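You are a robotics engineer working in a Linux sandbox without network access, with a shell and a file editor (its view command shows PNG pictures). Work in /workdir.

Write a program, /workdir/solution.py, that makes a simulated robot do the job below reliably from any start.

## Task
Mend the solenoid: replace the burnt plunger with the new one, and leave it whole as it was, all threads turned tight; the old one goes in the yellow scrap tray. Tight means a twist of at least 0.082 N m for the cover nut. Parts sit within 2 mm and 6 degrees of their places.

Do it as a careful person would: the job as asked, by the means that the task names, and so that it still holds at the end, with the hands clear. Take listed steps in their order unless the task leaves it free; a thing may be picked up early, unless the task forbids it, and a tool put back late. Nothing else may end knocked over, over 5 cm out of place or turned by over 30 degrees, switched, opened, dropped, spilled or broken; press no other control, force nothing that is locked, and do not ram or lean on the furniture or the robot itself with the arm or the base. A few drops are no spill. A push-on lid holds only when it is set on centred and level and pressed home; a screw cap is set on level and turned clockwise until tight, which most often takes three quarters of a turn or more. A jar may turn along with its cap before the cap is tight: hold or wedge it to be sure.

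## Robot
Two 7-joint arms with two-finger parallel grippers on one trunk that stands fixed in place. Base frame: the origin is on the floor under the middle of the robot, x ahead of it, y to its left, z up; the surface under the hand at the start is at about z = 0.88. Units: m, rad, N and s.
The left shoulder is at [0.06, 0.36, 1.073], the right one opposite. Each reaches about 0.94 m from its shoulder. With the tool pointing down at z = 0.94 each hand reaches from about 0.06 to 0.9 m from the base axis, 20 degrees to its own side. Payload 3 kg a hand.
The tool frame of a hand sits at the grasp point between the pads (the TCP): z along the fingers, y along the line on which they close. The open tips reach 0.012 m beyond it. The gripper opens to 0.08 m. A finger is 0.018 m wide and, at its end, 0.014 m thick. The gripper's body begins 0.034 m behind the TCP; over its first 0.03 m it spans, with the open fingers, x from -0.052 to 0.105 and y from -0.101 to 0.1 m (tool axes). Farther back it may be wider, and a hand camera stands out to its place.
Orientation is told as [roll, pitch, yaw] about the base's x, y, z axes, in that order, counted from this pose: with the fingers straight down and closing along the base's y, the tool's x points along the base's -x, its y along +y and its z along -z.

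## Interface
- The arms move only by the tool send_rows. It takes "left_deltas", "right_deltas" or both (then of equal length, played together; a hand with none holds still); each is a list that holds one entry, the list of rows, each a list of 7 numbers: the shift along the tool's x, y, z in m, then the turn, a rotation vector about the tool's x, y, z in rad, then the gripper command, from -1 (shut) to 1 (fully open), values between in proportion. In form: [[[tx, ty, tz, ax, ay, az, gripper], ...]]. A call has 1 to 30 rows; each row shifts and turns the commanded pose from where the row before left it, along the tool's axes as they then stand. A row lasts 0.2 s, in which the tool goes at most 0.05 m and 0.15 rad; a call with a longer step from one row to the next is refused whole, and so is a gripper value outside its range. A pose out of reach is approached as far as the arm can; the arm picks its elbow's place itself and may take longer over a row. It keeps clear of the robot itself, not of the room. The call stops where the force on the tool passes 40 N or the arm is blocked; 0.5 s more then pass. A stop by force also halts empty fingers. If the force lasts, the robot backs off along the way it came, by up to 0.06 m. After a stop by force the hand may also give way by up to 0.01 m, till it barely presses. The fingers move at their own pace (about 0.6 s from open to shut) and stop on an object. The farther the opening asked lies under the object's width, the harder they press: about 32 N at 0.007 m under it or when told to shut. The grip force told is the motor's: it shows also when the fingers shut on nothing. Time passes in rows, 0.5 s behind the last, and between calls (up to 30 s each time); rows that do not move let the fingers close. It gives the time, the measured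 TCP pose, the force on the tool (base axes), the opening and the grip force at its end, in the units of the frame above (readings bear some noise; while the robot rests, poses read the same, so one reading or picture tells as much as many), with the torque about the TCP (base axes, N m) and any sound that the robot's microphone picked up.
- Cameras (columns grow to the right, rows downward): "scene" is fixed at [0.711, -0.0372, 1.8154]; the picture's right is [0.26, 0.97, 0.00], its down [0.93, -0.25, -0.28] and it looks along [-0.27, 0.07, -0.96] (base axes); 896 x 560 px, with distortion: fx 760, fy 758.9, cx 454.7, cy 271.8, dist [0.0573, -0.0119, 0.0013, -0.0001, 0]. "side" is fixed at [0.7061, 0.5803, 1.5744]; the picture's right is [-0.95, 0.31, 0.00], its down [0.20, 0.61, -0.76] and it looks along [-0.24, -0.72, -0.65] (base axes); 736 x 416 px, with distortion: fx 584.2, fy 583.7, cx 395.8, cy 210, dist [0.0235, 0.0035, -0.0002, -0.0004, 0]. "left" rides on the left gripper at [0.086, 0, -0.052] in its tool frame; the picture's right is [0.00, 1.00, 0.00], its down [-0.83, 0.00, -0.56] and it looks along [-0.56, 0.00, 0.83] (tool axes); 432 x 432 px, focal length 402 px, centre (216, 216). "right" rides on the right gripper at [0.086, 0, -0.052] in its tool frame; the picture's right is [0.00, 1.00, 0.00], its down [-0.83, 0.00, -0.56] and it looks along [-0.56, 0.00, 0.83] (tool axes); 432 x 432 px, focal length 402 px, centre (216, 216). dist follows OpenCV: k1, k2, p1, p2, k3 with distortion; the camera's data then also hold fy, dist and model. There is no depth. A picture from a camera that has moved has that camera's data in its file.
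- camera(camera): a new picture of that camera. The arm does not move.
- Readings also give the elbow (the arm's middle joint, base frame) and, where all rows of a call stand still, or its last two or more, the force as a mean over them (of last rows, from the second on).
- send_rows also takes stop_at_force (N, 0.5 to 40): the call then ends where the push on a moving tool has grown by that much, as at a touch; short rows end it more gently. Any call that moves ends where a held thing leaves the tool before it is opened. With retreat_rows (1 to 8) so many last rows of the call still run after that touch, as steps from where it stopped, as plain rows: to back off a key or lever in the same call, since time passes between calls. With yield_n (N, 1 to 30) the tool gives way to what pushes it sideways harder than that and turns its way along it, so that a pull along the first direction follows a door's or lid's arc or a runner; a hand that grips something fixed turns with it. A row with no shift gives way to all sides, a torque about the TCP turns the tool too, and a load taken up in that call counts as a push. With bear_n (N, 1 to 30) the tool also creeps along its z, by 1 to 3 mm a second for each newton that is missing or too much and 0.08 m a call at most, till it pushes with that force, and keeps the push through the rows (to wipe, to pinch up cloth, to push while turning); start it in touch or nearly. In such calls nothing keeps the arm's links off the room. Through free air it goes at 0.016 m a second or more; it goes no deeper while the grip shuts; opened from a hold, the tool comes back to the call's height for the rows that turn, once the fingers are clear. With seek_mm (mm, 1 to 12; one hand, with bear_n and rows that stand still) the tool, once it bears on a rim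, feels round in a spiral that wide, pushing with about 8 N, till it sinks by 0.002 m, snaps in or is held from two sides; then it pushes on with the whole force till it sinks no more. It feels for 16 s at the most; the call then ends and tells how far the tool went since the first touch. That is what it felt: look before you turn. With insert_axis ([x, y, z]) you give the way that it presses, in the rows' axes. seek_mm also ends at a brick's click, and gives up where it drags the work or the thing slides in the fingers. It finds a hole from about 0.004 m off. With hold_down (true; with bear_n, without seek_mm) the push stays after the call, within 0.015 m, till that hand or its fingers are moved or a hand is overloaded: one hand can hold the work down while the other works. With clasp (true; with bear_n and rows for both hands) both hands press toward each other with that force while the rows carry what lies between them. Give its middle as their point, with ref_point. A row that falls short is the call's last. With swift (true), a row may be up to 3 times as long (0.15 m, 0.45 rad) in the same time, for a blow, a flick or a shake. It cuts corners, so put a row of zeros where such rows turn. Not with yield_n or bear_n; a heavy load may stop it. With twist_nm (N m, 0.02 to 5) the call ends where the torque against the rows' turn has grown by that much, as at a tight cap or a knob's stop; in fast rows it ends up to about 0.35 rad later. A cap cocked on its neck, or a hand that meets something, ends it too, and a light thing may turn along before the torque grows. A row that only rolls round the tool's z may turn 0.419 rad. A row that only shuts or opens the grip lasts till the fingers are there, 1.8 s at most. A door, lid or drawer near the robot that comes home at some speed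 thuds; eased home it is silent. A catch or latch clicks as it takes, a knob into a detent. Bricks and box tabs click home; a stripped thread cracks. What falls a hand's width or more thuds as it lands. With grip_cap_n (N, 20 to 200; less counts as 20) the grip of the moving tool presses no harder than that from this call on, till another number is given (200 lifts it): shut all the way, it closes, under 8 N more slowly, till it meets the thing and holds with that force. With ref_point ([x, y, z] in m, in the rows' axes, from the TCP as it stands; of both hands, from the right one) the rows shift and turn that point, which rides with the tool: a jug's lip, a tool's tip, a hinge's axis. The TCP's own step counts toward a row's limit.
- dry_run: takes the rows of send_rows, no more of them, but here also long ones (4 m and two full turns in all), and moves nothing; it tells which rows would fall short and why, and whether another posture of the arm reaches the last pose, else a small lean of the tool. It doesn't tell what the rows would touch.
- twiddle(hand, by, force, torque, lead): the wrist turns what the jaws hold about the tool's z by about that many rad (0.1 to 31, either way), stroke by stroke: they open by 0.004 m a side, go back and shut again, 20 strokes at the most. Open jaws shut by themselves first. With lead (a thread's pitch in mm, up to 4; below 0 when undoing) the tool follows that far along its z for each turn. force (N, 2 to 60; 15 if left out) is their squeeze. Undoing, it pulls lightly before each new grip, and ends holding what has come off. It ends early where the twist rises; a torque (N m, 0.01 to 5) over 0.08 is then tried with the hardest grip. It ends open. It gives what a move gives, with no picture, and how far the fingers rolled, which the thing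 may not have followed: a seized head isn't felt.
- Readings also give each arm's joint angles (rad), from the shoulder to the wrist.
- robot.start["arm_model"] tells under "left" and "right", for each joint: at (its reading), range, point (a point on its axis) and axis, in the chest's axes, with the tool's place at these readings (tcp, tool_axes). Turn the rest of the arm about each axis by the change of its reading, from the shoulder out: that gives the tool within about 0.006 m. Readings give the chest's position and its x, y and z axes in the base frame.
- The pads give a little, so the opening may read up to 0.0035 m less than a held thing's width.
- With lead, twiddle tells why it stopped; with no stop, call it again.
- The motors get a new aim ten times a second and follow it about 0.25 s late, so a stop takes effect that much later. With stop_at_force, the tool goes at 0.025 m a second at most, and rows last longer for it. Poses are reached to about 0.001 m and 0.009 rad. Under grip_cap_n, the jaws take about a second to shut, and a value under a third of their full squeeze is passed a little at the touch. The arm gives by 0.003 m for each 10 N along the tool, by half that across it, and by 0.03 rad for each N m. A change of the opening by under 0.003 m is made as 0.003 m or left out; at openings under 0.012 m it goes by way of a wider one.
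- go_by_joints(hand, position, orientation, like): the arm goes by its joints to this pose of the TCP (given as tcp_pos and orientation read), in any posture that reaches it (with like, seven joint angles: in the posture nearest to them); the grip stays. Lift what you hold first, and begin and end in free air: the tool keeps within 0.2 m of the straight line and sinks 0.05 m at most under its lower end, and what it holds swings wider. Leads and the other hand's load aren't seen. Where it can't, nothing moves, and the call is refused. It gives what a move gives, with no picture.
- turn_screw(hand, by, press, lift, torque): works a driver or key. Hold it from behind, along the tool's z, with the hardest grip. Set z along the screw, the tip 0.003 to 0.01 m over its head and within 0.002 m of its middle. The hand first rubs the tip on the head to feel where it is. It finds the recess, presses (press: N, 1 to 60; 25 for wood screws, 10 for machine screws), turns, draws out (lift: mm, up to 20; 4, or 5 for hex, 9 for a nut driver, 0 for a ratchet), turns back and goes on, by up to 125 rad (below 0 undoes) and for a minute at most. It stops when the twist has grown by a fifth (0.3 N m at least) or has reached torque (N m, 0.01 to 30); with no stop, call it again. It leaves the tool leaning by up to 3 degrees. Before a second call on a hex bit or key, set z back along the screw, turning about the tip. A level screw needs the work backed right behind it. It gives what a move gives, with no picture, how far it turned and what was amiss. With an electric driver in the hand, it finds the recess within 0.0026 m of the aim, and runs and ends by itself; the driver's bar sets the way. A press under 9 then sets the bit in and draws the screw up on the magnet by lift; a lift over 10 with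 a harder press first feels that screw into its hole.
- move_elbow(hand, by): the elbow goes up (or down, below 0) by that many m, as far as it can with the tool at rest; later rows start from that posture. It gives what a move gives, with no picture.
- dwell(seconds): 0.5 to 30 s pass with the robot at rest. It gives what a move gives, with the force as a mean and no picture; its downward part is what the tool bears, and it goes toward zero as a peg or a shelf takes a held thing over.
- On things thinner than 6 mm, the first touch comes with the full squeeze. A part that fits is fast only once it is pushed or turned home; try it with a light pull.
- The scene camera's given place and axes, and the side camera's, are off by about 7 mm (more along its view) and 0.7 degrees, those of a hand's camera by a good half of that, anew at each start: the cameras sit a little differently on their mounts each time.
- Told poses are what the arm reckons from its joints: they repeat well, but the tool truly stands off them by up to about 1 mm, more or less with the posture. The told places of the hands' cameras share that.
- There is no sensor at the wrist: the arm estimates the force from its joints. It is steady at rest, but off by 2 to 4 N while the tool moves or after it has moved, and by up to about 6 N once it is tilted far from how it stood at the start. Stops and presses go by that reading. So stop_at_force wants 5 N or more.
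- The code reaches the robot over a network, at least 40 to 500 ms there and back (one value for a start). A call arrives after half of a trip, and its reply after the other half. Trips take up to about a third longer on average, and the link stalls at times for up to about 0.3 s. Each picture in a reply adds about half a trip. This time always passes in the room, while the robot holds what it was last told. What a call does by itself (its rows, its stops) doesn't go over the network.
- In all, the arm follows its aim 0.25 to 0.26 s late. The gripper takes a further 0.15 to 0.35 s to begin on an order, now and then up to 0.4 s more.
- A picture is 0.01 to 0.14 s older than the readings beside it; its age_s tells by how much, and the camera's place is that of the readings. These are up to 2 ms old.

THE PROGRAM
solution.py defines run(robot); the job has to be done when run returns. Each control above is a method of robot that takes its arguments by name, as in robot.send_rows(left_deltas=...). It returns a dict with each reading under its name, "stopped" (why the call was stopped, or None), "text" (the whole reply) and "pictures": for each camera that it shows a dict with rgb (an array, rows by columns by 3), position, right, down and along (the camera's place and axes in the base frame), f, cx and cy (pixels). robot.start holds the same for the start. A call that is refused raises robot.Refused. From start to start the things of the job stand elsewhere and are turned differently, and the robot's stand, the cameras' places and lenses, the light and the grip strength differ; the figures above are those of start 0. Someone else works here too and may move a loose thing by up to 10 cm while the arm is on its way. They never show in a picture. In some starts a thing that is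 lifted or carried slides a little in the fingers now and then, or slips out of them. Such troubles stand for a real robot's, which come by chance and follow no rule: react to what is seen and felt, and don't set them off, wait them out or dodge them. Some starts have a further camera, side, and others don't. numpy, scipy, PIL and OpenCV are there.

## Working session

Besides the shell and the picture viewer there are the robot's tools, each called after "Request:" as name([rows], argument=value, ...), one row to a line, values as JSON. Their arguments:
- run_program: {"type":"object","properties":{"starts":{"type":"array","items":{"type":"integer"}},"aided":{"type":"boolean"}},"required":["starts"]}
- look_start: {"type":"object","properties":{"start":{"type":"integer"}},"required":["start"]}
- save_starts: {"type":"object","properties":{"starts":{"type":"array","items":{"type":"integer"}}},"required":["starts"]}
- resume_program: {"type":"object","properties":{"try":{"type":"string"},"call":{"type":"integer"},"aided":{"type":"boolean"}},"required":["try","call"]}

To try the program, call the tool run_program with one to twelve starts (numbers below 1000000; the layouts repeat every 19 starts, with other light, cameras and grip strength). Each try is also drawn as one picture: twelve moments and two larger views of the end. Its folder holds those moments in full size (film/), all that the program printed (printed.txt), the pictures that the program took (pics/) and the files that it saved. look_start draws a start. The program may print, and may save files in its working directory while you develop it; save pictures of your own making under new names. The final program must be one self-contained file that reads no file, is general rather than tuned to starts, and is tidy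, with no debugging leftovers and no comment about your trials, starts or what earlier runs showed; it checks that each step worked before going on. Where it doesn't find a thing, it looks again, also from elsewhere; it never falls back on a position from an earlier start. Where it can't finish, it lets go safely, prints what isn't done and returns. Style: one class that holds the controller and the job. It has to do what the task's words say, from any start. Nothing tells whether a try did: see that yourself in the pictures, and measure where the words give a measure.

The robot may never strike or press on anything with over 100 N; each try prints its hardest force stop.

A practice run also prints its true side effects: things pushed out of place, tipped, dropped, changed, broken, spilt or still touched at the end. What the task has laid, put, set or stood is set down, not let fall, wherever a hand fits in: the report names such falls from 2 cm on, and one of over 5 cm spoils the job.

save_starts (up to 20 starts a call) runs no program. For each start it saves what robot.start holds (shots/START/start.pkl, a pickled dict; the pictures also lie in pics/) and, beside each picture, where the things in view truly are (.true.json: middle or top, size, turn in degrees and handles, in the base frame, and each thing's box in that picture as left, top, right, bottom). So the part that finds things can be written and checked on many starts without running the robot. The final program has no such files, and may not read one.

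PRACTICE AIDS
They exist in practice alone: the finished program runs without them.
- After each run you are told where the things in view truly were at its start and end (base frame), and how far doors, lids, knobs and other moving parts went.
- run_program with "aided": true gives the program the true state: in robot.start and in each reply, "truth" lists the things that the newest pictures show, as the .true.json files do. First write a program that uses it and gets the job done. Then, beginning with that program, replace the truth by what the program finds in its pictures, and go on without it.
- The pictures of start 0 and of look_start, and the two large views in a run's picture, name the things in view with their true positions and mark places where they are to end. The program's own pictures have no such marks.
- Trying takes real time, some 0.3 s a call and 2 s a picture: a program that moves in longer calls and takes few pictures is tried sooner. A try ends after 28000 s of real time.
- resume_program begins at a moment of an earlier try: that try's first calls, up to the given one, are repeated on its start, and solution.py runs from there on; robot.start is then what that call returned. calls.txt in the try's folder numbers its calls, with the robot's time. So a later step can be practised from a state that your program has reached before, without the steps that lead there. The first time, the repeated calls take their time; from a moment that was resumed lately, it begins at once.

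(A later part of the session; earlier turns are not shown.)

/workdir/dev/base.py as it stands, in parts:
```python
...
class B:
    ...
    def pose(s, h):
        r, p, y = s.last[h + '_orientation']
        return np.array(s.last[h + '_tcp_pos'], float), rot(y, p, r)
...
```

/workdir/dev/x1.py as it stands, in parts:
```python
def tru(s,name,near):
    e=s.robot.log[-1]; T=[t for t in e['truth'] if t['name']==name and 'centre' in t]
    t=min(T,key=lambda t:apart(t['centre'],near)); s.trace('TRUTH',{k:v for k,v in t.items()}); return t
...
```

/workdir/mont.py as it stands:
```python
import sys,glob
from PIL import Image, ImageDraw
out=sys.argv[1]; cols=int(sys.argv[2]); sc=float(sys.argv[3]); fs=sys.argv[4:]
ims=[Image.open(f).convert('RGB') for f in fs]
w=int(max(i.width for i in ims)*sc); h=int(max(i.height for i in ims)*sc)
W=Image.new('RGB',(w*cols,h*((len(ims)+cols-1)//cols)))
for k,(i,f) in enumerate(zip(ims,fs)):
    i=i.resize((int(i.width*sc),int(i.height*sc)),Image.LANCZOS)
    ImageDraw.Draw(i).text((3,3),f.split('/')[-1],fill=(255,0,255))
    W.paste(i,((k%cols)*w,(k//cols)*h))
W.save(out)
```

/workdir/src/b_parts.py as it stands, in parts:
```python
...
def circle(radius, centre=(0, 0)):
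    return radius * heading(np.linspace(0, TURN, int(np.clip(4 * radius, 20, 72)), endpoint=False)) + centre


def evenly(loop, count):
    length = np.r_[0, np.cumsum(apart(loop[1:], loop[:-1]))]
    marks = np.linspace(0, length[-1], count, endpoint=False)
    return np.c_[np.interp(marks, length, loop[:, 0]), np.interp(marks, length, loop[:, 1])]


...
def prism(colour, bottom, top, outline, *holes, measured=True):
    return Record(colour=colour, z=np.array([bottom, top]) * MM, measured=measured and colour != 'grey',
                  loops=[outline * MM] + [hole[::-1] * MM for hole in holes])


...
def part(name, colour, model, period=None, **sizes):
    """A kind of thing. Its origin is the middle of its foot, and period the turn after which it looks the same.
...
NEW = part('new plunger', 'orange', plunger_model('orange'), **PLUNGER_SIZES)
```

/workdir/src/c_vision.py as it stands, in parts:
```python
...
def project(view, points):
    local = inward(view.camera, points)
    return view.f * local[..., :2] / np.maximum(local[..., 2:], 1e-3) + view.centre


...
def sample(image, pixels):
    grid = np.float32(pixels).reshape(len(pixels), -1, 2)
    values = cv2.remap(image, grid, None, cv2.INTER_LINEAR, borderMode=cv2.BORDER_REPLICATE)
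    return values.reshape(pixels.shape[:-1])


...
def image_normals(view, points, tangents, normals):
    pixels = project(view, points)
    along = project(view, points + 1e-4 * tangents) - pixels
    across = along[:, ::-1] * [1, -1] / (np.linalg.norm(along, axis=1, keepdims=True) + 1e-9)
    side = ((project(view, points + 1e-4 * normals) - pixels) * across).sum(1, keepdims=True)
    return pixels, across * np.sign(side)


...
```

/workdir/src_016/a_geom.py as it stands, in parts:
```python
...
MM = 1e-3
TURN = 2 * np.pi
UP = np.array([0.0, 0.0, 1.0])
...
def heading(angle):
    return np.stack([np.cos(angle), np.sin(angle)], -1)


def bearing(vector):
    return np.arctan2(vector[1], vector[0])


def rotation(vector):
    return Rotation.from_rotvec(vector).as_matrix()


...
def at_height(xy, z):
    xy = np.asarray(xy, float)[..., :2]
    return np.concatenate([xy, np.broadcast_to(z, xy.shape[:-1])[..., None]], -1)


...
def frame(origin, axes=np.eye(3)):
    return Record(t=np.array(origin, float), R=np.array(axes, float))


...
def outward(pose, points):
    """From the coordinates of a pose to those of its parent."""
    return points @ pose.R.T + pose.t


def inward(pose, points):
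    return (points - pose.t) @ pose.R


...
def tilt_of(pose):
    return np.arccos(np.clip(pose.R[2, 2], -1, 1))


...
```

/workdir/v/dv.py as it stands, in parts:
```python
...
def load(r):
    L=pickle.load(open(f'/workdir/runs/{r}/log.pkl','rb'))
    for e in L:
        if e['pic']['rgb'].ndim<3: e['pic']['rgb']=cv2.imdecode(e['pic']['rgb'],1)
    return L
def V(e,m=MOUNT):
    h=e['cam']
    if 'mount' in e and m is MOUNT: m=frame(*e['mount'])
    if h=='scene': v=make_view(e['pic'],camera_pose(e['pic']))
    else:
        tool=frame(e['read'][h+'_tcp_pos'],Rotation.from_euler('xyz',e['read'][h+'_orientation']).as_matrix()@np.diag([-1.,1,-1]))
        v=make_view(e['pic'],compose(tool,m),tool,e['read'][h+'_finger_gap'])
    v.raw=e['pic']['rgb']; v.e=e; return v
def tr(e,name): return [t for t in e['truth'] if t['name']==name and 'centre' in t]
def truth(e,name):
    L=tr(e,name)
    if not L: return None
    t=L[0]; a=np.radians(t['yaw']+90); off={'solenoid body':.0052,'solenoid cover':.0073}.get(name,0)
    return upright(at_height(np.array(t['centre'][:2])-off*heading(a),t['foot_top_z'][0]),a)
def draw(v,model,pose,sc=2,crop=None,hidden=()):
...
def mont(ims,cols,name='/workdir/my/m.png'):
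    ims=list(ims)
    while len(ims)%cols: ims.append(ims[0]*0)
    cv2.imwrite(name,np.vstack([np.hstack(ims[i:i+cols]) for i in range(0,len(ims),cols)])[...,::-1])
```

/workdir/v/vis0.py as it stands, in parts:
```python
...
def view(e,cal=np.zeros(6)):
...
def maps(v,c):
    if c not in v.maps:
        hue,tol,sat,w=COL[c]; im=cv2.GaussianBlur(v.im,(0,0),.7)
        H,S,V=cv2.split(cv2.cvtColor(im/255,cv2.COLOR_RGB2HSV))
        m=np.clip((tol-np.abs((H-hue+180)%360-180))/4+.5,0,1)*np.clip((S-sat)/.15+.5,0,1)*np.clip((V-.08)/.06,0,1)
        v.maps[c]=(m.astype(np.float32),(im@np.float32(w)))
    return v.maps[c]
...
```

```bash
cd /workdir; for s in 0 13; do grep -v "see solenoid\|calib" runs/017_start$s/trace.txt | sed "s/'name': //; s/'size'/s/; s/'foot_top_z'/z/; s/'centre'//" | cut -c1-150 | tail -n +4; echo; done; python mont.py my/m.png 2 1 runs/017_start5/film/11* runs/017_start8/film/11*
```

```text
 232 c95 p27 see nut 0.9022 [-1.3   0.96  0.  ]
 243 c101 p27 grasp -0.9554 -0.35 short 1.2307 gap 0.0115 [-0.168, 0.485, 0.283, 1.963, 0.333, 0.543, -1.29]
 251 c107 p29 TRUTH {'cover nut', : [0.704, 0.275, 0.918], s: [0.012, 0.014, 0.011], 'yaw': 67.0, 'tilt': 58, z: [0.908, 0.928]}
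 255 c108 p29 put 0.65 short 4.5496 [0.22, 0.82, 0.087, 1.292, -0.51, 1.538, -0.649]
 258 c111 p30 TRUTH {'cover nut', : [0.71, 0.269, 0.886], s: [0.012, 0.014, 0.011], 'yaw': 27.0, 'tilt': 90, z: [0.877, 0.895]}
 299 c136 p37 TRUTH {'cover nut', : [0.71, 0.269, 0.886], s: [0.012, 0.014, 0.011], 'yaw': 27.0, 'tilt': 90, z: [0.877, 0.895]}
 299 c136 p37 dir -62.5
 309 c142 p37 grasp -0.9517 -0.35 short 1.2271 gap 0.0129 [-0.164, 0.496, 0.284, 1.946, 0.309, 0.55, -1.264]
 318 c148 p39 TRUTH {'cover nut', : [0.709, 0.27, 0.917], s: [0.012, 0.014, 0.011], 'yaw': 2.0, 'tilt': 147, z: [0.908, 0.927]}
 322 c149 p39 put 0.65 short 5.9509 [0.227, 0.845, 0.084, 1.248, -0.506, 1.557, -0.646]
 326 c152 p40 TRUTH {'cover nut', : [0.712, 0.265, 0.885], s: [0.012, 0.014, 0.011], 'yaw': -2.0, 'tilt': 180, z: [0.88, 0.891]}
 368 c177 p47 TRUTH {'cover nut', : [0.712, 0.265, 0.885], s: [0.012, 0.014, 0.011], 'yaw': -2.0, 'tilt': 180, z: [0.88, 0.891]}
 373 c180 p48 see nut 0.8819 [ 0.42 -0.99  0.  ]
 378 c182 p49 see nut 0.9082 [0.17 0.1  0.  ]
 384 c186 p50 held cover nut by far view [ 0.63  0.   15.71] close [-0.17  0.02 15.7 ] 0.806 0.0114
 394 c193 p52 hold [0.2 0. ] -0.0 0.7142 0.0114
 394 c193 p52 studs [-0.02 -0.1   0.  ] 0.0 26
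 401 c197 p52 PECK cover nut 0 [ 0.6  -0.88] z 86.0
 431 c206 p53 pull 0.0 0.0114
 432 c207 p53 THREAD TOOK
 434 c209 p54 TRUTH {'cover nut', : [0.682, 0.131, 0.97], s: [0.012, 0.014, 0.011], 'yaw': 147.0, 'tilt': 180, z: [0.965, 0.976]}
 437 c212 p55 see new plunger 1.0 [ 8.75 -6.32  0.27]
 439 c214 p56 see new plunger 1.0 [-0.27 -0.23  0.47]
 442 c216 p57 see new plunger 0.9773 [-0.14 -0.15 -1.41]
 448 c220 p58 held new plunger by far view [-0.11  0.   64.77] close [ 0.04  0.04 64.62] 0.8413 0.0112
 470 c229 p59 TRUTH {'new plunger', : [0.41, 0.011, 0.897], s: [0.038, 0.038, 0.062], 'yaw': -134.0, 'tilt': 75, z: [0.865, 0.929]}
 470 c229 p59 dir -44.3373 -0.6
 512 c254 p66 TRUTH {'new plunger', : [0.41, 0.011, 0.897], s: [0.038, 0.038, 0.062], 'yaw': -134.0, 'tilt': 75, z: [0.865, 0.929]}

 207 c93 p28 see nut 0.8757 [0.19 0.07 0.  ]
 218 c99 p28 grasp 1.1655 -0.35 short 0.7814 gap 0.0114 [-0.106, 0.408, 0.33, 2.051, -0.747, 0.707, 1.773]
 226 c105 p30 TRUTH {'cover nut', : [0.66, 0.26, 0.918], s: [0.012, 0.014, 0.011], 'yaw': -32.0, 'tilt': 57, z: [0.91, 0.927]}
 229 c106 p30 put 0.65 short 4.4003 [-0.372, 0.651, 0.443, 1.689, 0.305, 1.213, 0.878]
 232 c109 p31 TRUTH {'cover nut', : [0.66, 0.266, 0.886], s: [0.012, 0.014, 0.011], 'yaw': -31.0, 'tilt': 90, z: [0.877, 0.895]}
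 267 c134 p38 TRUTH {'cover nut', : [0.66, 0.266, 0.886], s: [0.012, 0.014, 0.011], 'yaw': -31.0, 'tilt': 90, z: [0.877, 0.895]}
 267 c134 p38 dir 57.5
 279 c140 p38 grasp 1.1591 -0.35 short 0.9779 gap 0.0126 [-0.079, 0.401, 0.29, 2.054, -0.719, 0.691, 1.747]
 286 c146 p40 TRUTH {'cover nut', : [0.659, 0.265, 0.918], s: [0.012, 0.014, 0.011], 'yaw': -8.0, 'tilt': 146, z: [0.908, 0.928]}
 289 c147 p40 put 0.65 short 5.6016 [-0.346, 0.641, 0.403, 1.691, 0.33, 1.222, 0.86]
 292 c150 p41 TRUTH {'cover nut', : [0.663, 0.271, 0.885], s: [0.012, 0.014, 0.011], 'yaw': -3.0, 'tilt': 180, z: [0.88, 0.891]}
 328 c175 p48 TRUTH {'cover nut', : [0.663, 0.271, 0.885], s: [0.012, 0.014, 0.011], 'yaw': -3.0, 'tilt': 180, z: [0.88, 0.891]}
 331 c178 p49 see nut 0.8863 [ 0.04 -1.34  0.  ]
 336 c180 p50 see nut 0.8533 [-0.58  0.25  0.  ]
 340 c184 p51 held cover nut by far view [ 0.66  0.   16.05] close [-0.94 -0.06 16.06] 0.786 0.0114
 351 c191 p53 hold [ 0.19 -0.01] -0.0 0.6518 0.0114
 351 c191 p53 studs [ 0.01  0.08 -0.  ] 0.0 5
 356 c195 p53 PECK cover nut 0 [-0.37 -0.04] z 85.8
 385 c204 p54 pull 0.0 0.0114
 387 c205 p54 THREAD TOOK
 388 c207 p55 TRUTH {'cover nut', : [0.716, 0.148, 0.97], s: [0.012, 0.014, 0.011], 'yaw': 10.0, 'tilt': 180, z: [0.965, 0.976]}
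 394 c210 p56 see new plunger 0.9778 [12.72 -9.66 -0.97]
 395 c212 p57 see new plunger 0.9737 [ 0.52  0.01 -0.  ]
 398 c214 p58 see new plunger 0.8778 [-0.08 -0.24 -0.57]
 402 c218 p59 held new plunger by far view [31.58  0.   57.61] close [31.6   0.19 57.57] 0.6154 0.0111
 421 c227 p60 TRUTH {'new plunger', : [0.567, -0.001, 0.897], s: [0.038, 0.038, 0.062], 'yaw': 179.0, 'tilt': 76, z: [0.864, 0.93]}
 421 c227 p60 dir -90.5447 0.1
 456 c252 p67 TRUTH {'new plunger', : [0.567, -0.001, 0.897], s: [0.038, 0.038, 0.062], 'yaw': 179.0, 'tilt': 76, z: [0.864, 0.93]}
```

View /workdir/my/m.png

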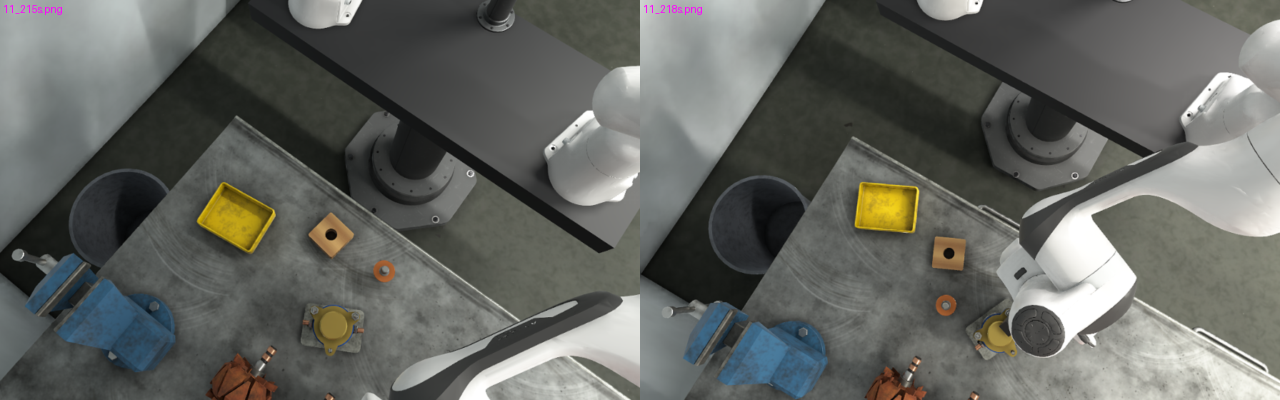

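```bash
cd /workdir
python - <<'E'
exec(open('/workdir/v/dv.py').read())
ims=[]
for r in ('017_start0','017_start13'):
    L=load(r)
    for tag,w in (('lying nut',120),('flipped nut',120),('lying plunger',300)):
        for e in [e for e in L if e['tag']==tag and e['cam']=='left'][:6]:
            im=e['pic']['rgb'][216-w//2:216+w//2,216-w//2:216+w//2]; ims.append(cv2.resize(im,(270,270),interpolation=cv2.INTER_CUBIC))
mont(ims,6)
E
```

```text
(no output)
```

View /workdir/my/m.png

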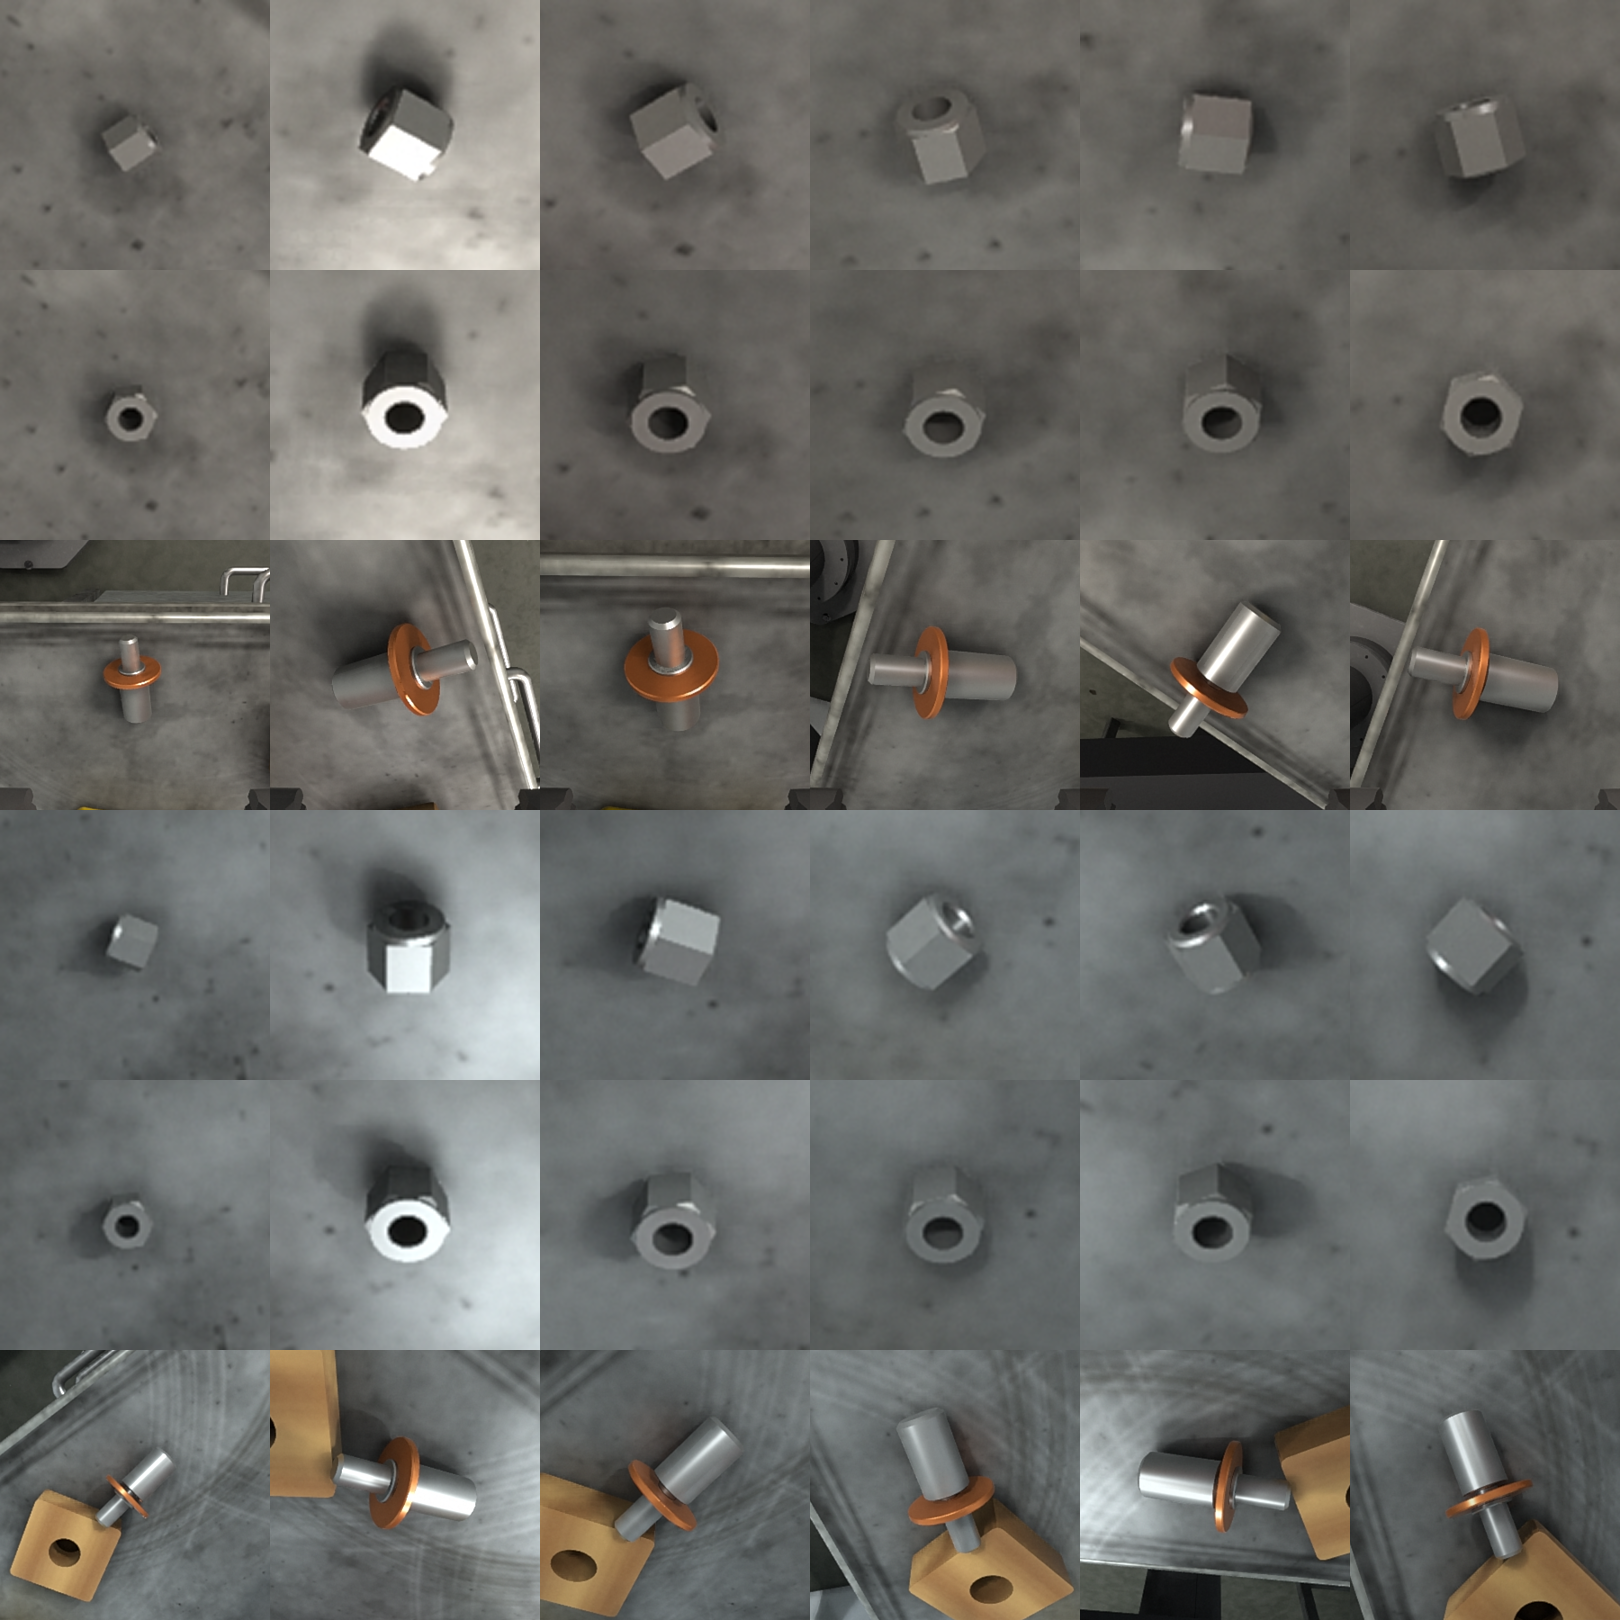

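```bash
cd /workdir; cat > v/w2.py <<'E'
exec(open('/workdir/v/dv.py').read())
ims=[]
for r in ('017_start0','017_start13'):
    L=load(r); S=[e for e in L if e['cam']=='scene']; ref=V(S[0])
    for e in S[2:5:2]:
        v=V(e); d=np.abs(np.log(v.image+20)-np.log(ref.image+20)).max(2); d=cv2.GaussianBlur(d,(0,0),1.5)
        print(r,e['tag'],np.percentile(d,[50,90,99]))
        for n in ('cover nut','new plunger'):
            for t in tr(e,n):
                p=np.int32(project(v,np.array(t['centre']))); print('  ',n,t['centre'],d[p[1]-15:p[1]+15,p[0]-15:p[0]+15].max().round(2))
        ims.append(np.uint8(np.clip(d*800,0,255))[...,None].repeat(3,2))
mont(ims,2)
E
python v/w2.py
```

```text
017_start0 lying nut [0.06 0.07 0.09]
   cover nut [0.712, 0.071, 0.965] 0.25
   cover nut [0.71, 0.269, 0.886] 0.63
   cover nut [0.646, 0.074, 0.965] 0.47
   new plunger [0.587, 0.001, 0.911] 0.1
017_start0 lying plunger [0.06 0.07 0.2 ]
   cover nut [0.712, 0.071, 0.965] 0.23
   cover nut [0.682, 0.131, 0.97] 0.37
   cover nut [0.645, 0.075, 0.965] 0.52
   new plunger [0.41, 0.011, 0.897] 0.76
017_start13 lying nut [0.02 0.03 0.07]
   cover nut [0.66, 0.266, 0.886] 0.46
   cover nut [0.653, 0.169, 0.965] 0.33
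   cover nut [0.665, 0.103, 0.965] 0.38
   new plunger [0.765, -0.107, 0.911] 0.03
017_start13 lying plunger [0.02 0.04 0.16]
   cover nut [0.716, 0.148, 0.97] 0.26
   cover nut [0.653, 0.169, 0.965] 0.31
   cover nut [0.665, 0.104, 0.965] 0.46
   new plunger [0.567, -0.001, 0.897] 0.74
```

View /workdir/my/m.png

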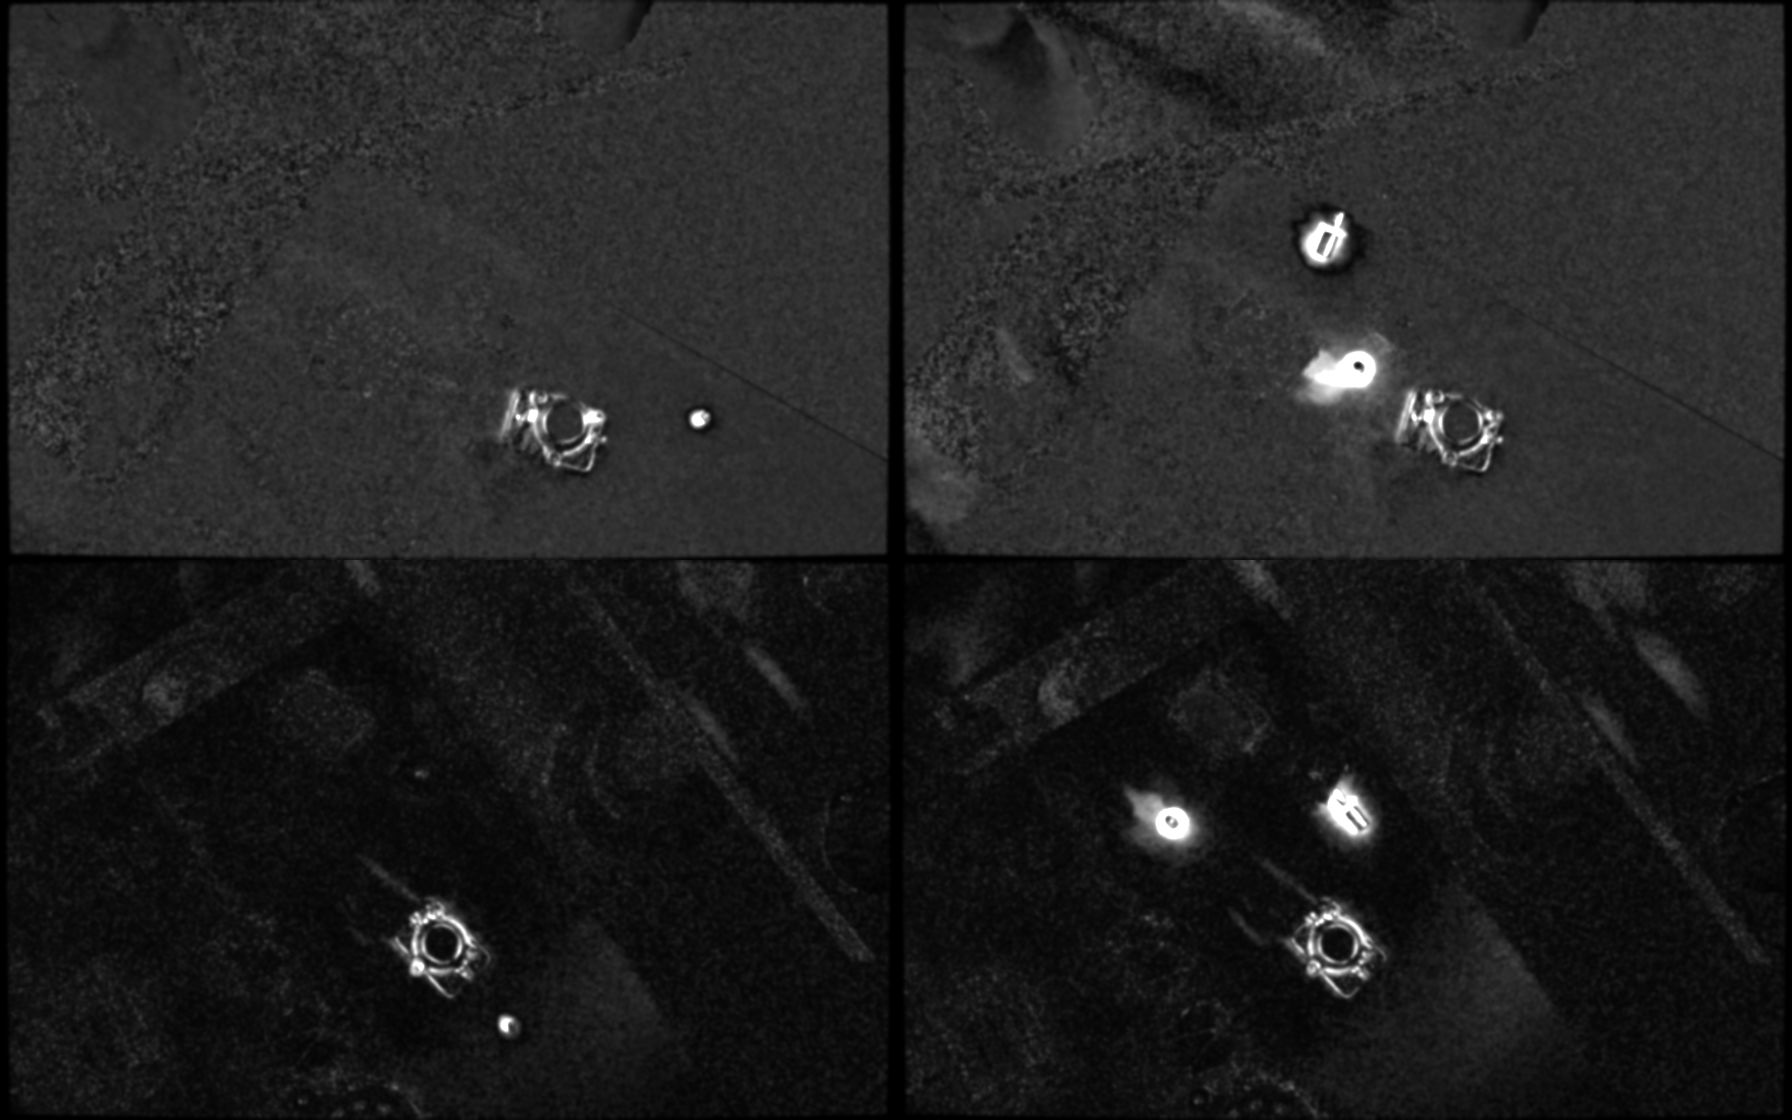

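```bash
cd /workdir; cat > v/fall.py <<'E'

# ---------------------------------------------------------------- things that have fallen or been moved

def wires(kind):
    """Points on the model's edges, their tangents, the normals of the two faces that meet there, and if they are sharp."""
    rows = []
    for solid in kind.model:
        for number, loop in enumerate(solid.loops):
            along = at_height(np.roll(loop, -1, 0) - loop, 0.0)
            along /= np.linalg.norm(along, axis=1, keepdims=True)
            side, up = np.cross(along, UP), np.tile(UP, (len(loop), 1))
            for z, end in zip(solid.z, (-up, up)):
                if number == 0 or z in (0, kind.height):
                    rows.append(np.c_[at_height((loop + np.roll(loop, -1, 0)) / 2, z), along, end, end if number else side])
            for z in np.arange(solid.z[0] + 0.6 * MM, solid.z[1], 1.4 * MM) if number == 0 else []:
                rows.append(np.c_[at_height(loop, z), up, side, np.roll(side, 1, 0)])
    points, tangents, first, second = np.split(np.vstack(rows), 4, axis=1)
    return points, tangents, first, second, (first * second).sum(1) < 0.7


def edge_scores(view, edges, pose, middle, shifts, blur):
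    """How well the picture's edges run along the model's, for each shift of the pose."""
    points, tangents, first, second, sharp = edges
    front = [((inward(pose, view.camera.t) - points) * normals).sum(1) > 0 for normals in (first, second)]
    shown = np.where(sharp, front[0] | front[1], front[0] != front[1])
    pixels, across = image_normals(view, outward(pose, points[shown]), tangents[shown] @ pose.R.T, (first + second)[shown] @ pose.R.T)
    if blur not in view.maps:
        shade = cv2.GaussianBlur(np.log(view.image[..., 2] + 15), (0, 0), blur * view.f / np.linalg.norm(middle - view.camera.t))
        view.maps[blur] = np.float32(np.gradient(shade))
    spots = pixels + (project(view, middle + shifts) - project(view, middle))[:, None]
    down, right = (sample(slope, spots) for slope in view.maps[blur])
    steep, along = np.abs(right * across[:, 0] + down * across[:, 1]), np.abs(right * across[:, 1] - down * across[:, 0])
    return ((steep - along) / (steep + along + 0.01)).mean(1)


def resting_pose(kind, rest, middle, yaw):
    tilt, height = rest
    axes = rotation(yaw * UP) @ rotation([0, tilt, 0])
    return frame(at_height(middle, middle[2] + height) - axes[:, 2] * kind.height / 2, axes)


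def fit_resting(views, kind, place):
    """The pose in which the part, standing or lying near this place on the table, best fits the edges in all views."""
    edges, fits = wires(kind), []
    for rest in kind.rests:
        middle, yaw, span, swing = place, 0.0, 0.02, np.pi if 0 < rest[0] < np.pi else (kind.period or 0.0) / 2
        for step, turn in ((1.3 * MM, 0.2), (0.6 * MM, 0.07), (0.25 * MM, 0.035)):
            shifts = at_height(np.dstack(np.meshgrid(*[np.arange(-span, span + step / 2, step)] * 2)).reshape(-1, 2), 0.0)
            yaws = yaw + np.arange(-swing, swing + 1e-6, turn)
            scores = np.mean([[edge_scores(view, edges, resting_pose(kind, rest, middle, trial), middle + rest[1] * UP, shifts, 0.5 * step)
                               for trial in yaws] for view in views], 0)
            turned, shifted = np.unravel_index(scores.argmax(), scores.shape)
            middle, yaw, span, swing = middle + shifts[shifted], yaws[turned], 2 * step, swing and 1.4 * turn
        fits.append(resting_pose(kind, rest, middle, yaw))
        fits[-1].quality = scores.max()
    return sorted(fits, key=lambda fit: -fit.quality)
E
cat > v/w3.py <<'E'
exec(open('/workdir/v/dv.py').read()); exec(open('/workdir/v/fall.py').read()); import time
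HEX=evenly(6.93*heading(np.arange(7)*TURN/6+TURN/12),30)
NUT=part('cover nut',None,[prism('grey',0,9.8,HEX,circle(3.25)),prism('grey',9.8,11,circle(5.7),circle(3.25))],TURN/6)
NUT.rests=[(0,.0055),(np.pi,.0055),(np.pi/2,.006)]; NEW.rests=[(0,.031),(1.32,.0173)]
NUT.model[0].loops[0]=evenly(6.93*heading(np.arange(7)*TURN/6+TURN/12),30)*MM
rng=np.random.default_rng(0); ims=[]
for r in ('017_start0','017_start13'):
    L=load(r)
    for tag,kind,name in (('lying nut',NUT,'cover nut'),('flipped nut',NUT,'cover nut'),('lying plunger',NEW,'new plunger')):
        E=[e for e in L if e['tag']==tag and e['cam']=='left'][:6]; t=min(tr(E[1],name),key=lambda t:t['centre'][2]); c=at_height(t['centre'],.88)
        for sel,off in (((1,2,3,4),0),((1,2,3),0),((2,3,4),0),((1,2,3,4),.05)):
            vs=[V(E[i]) for i in sel]; t0=time.time()
            F=fit_resting(vs,kind,c+at_height(rng.uniform(-.012,.012,2)+[off,off*.3],0)); f=F[0]
            print(r,tag,sel,off,[(round(np.degrees(tilt_of(f))),round(float(f.quality),2)) for f in F],'err',(outward(f,kind.height/2*UP)-t['centre'])*1e3,'dir',round(np.degrees(bearing(f.R[:,2]))),t['yaw'],'%.1fs'%(time.time()-t0))
            if sel==(1,2,3):
              for v in vs:
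                im=cv2.resize(v.raw,None,fx=3,fy=3,interpolation=cv2.INTER_CUBIC); P,T,a,b,sh=wires(kind); fr=[((inward(f,v.camera.t)-P)*n).sum(1)>0 for n in (a,b)]
                for u in project(v,outward(f,P[np.where(sh,fr[0]|fr[1],fr[0]!=fr[1])])): cv2.circle(im,tuple(np.int32((u+.5)*3)),1,(255,0,255),-1)
                w=120 if kind is NUT else 360; ims.append(cv2.resize(im[648-w:648+w,648-w:648+w],(240,240),interpolation=cv2.INTER_AREA))
mont(ims,6)
E
python v/w3.py
```

```text
017_start0 lying nut (1, 2, 3, 4) 0 [(90, 0.39), (180, 0.21), (0, 0.21)] err [ 0.04 -0.98  0.  ] dir -61 27.0 0.6s
017_start0 lying nut (1, 2, 3) 0 [(90, 0.39), (180, 0.22), (0, 0.19)] err [ 0.03 -0.8   0.  ] dir -61 27.0 0.4s
017_start0 lying nut (2, 3, 4) 0 [(90, 0.37), (0, 0.23), (180, 0.21)] err [-0.33 -0.34  0.  ] dir 116 27.0 0.5s
017_start0 lying nut (1, 2, 3, 4) 0.05 [(90, 0.1), (180, 0.09), (0, 0.08)] err [52.36  9.46  0.  ] dir 128 27.0 0.6s
017_start0 flipped nut (1, 2, 3, 4) 0 [(0, 0.45), (180, 0.3), (90, 0.21)] err [-0.3  -1.31  0.5 ] dir 0 -2.0 0.7s
017_start0 flipped nut (1, 2, 3) 0 [(0, 0.43), (180, 0.31), (90, 0.23)] err [-0.42 -1.13  0.5 ] dir 0 -2.0 0.5s
017_start0 flipped nut (2, 3, 4) 0 [(0, 0.47), (180, 0.28), (90, 0.2)] err [-0.12 -1.44  0.5 ] dir 0 -2.0 0.5s
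017_start0 flipped nut (1, 2, 3, 4) 0.05 [(180, 0.1), (90, 0.1), (0, 0.06)] err [57.46 14.37  0.5 ] dir -9 -2.0 0.6s
017_start0 lying plunger (1, 2, 3, 4) 0 [(76, 0.34), (0, 0.04)] err [ 0.02 -1.2   0.3 ] dir 141 -134.0 1.3s
017_start0 lying plunger (1, 2, 3) 0 [(76, 0.35), (0, 0.13)] err [-0.01 -1.21  0.3 ] dir 141 -134.0 0.9s
017_start0 lying plunger (2, 3, 4) 0 [(76, 0.36), (0, 0.08)] err [ 0.68 -1.27  0.3 ] dir 141 -134.0 1.2s
017_start0 lying plunger (1, 2, 3, 4) 0.05 [(76, 0.07), (0, 0.04)] err [37.79 -0.82  0.3 ] dir -159 -134.0 1.6s
017_start13 lying nut (1, 2, 3, 4) 0 [(90, 0.37), (0, 0.25), (180, 0.2)] err [-0.23  1.41  0.  ] dir 61 -31.0 0.6s
017_start13 lying nut (1, 2, 3) 0 [(90, 0.46), (0, 0.28), (180, 0.22)] err [-0.87  0.14  0.  ] dir -119 -31.0 0.5s
017_start13 lying nut (2, 3, 4) 0 [(90, 0.37), (180, 0.25), (0, 0.24)] err [-0.35  1.41  0.  ] dir 61 -31.0 0.5s
017_start13 lying nut (1, 2, 3, 4) 0.05 [(180, 0.14), (0, 0.11), (90, 0.09)] err [42.87 22.18 -0.5 ] dir 24 -31.0 0.6s
017_start13 flipped nut (1, 2, 3, 4) 0 [(0, 0.47), (180, 0.3), (90, 0.2)] err [-0.31 -0.18  0.5 ] dir 0 -3.0 0.6s
017_start13 flipped nut (1, 2, 3) 0 [(0, 0.46), (180, 0.32), (90, 0.25)] err [-0.29 -0.    0.5 ] dir 0 -3.0 0.6s
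017_start13 flipped nut (2, 3, 4) 0 [(0, 0.46), (180, 0.29), (90, 0.22)] err [-0.04 -0.15  0.5 ] dir 0 -3.0 0.5s
017_start13 flipped nut (1, 2, 3, 4) 0.05 [(180, 0.15), (90, 0.1), (0, 0.1)] err [40.02 17.49  0.5 ] dir -32 -3.0 0.7s
017_start13 lying plunger (1, 2, 3, 4) 0 [(76, 0.28), (0, 0.04)] err [-0.48  0.37  0.3 ] dir -84 179.0 1.5s
017_start13 lying plunger (1, 2, 3) 0 [(76, 0.31), (0, 0.04)] err [-0.54  0.56  0.3 ] dir -84 179.0 1.0s
017_start13 lying plunger (2, 3, 4) 0 [(76, 0.29), (0, 0.08)] err [-0.2   1.07  0.3 ] dir -84 179.0 1.1s
017_start13 lying plunger (1, 2, 3, 4) 0.05 [(76, 0.11), (0, 0.03)] err [21.15 14.56  0.3 ] dir -161 179.0 1.6s
```

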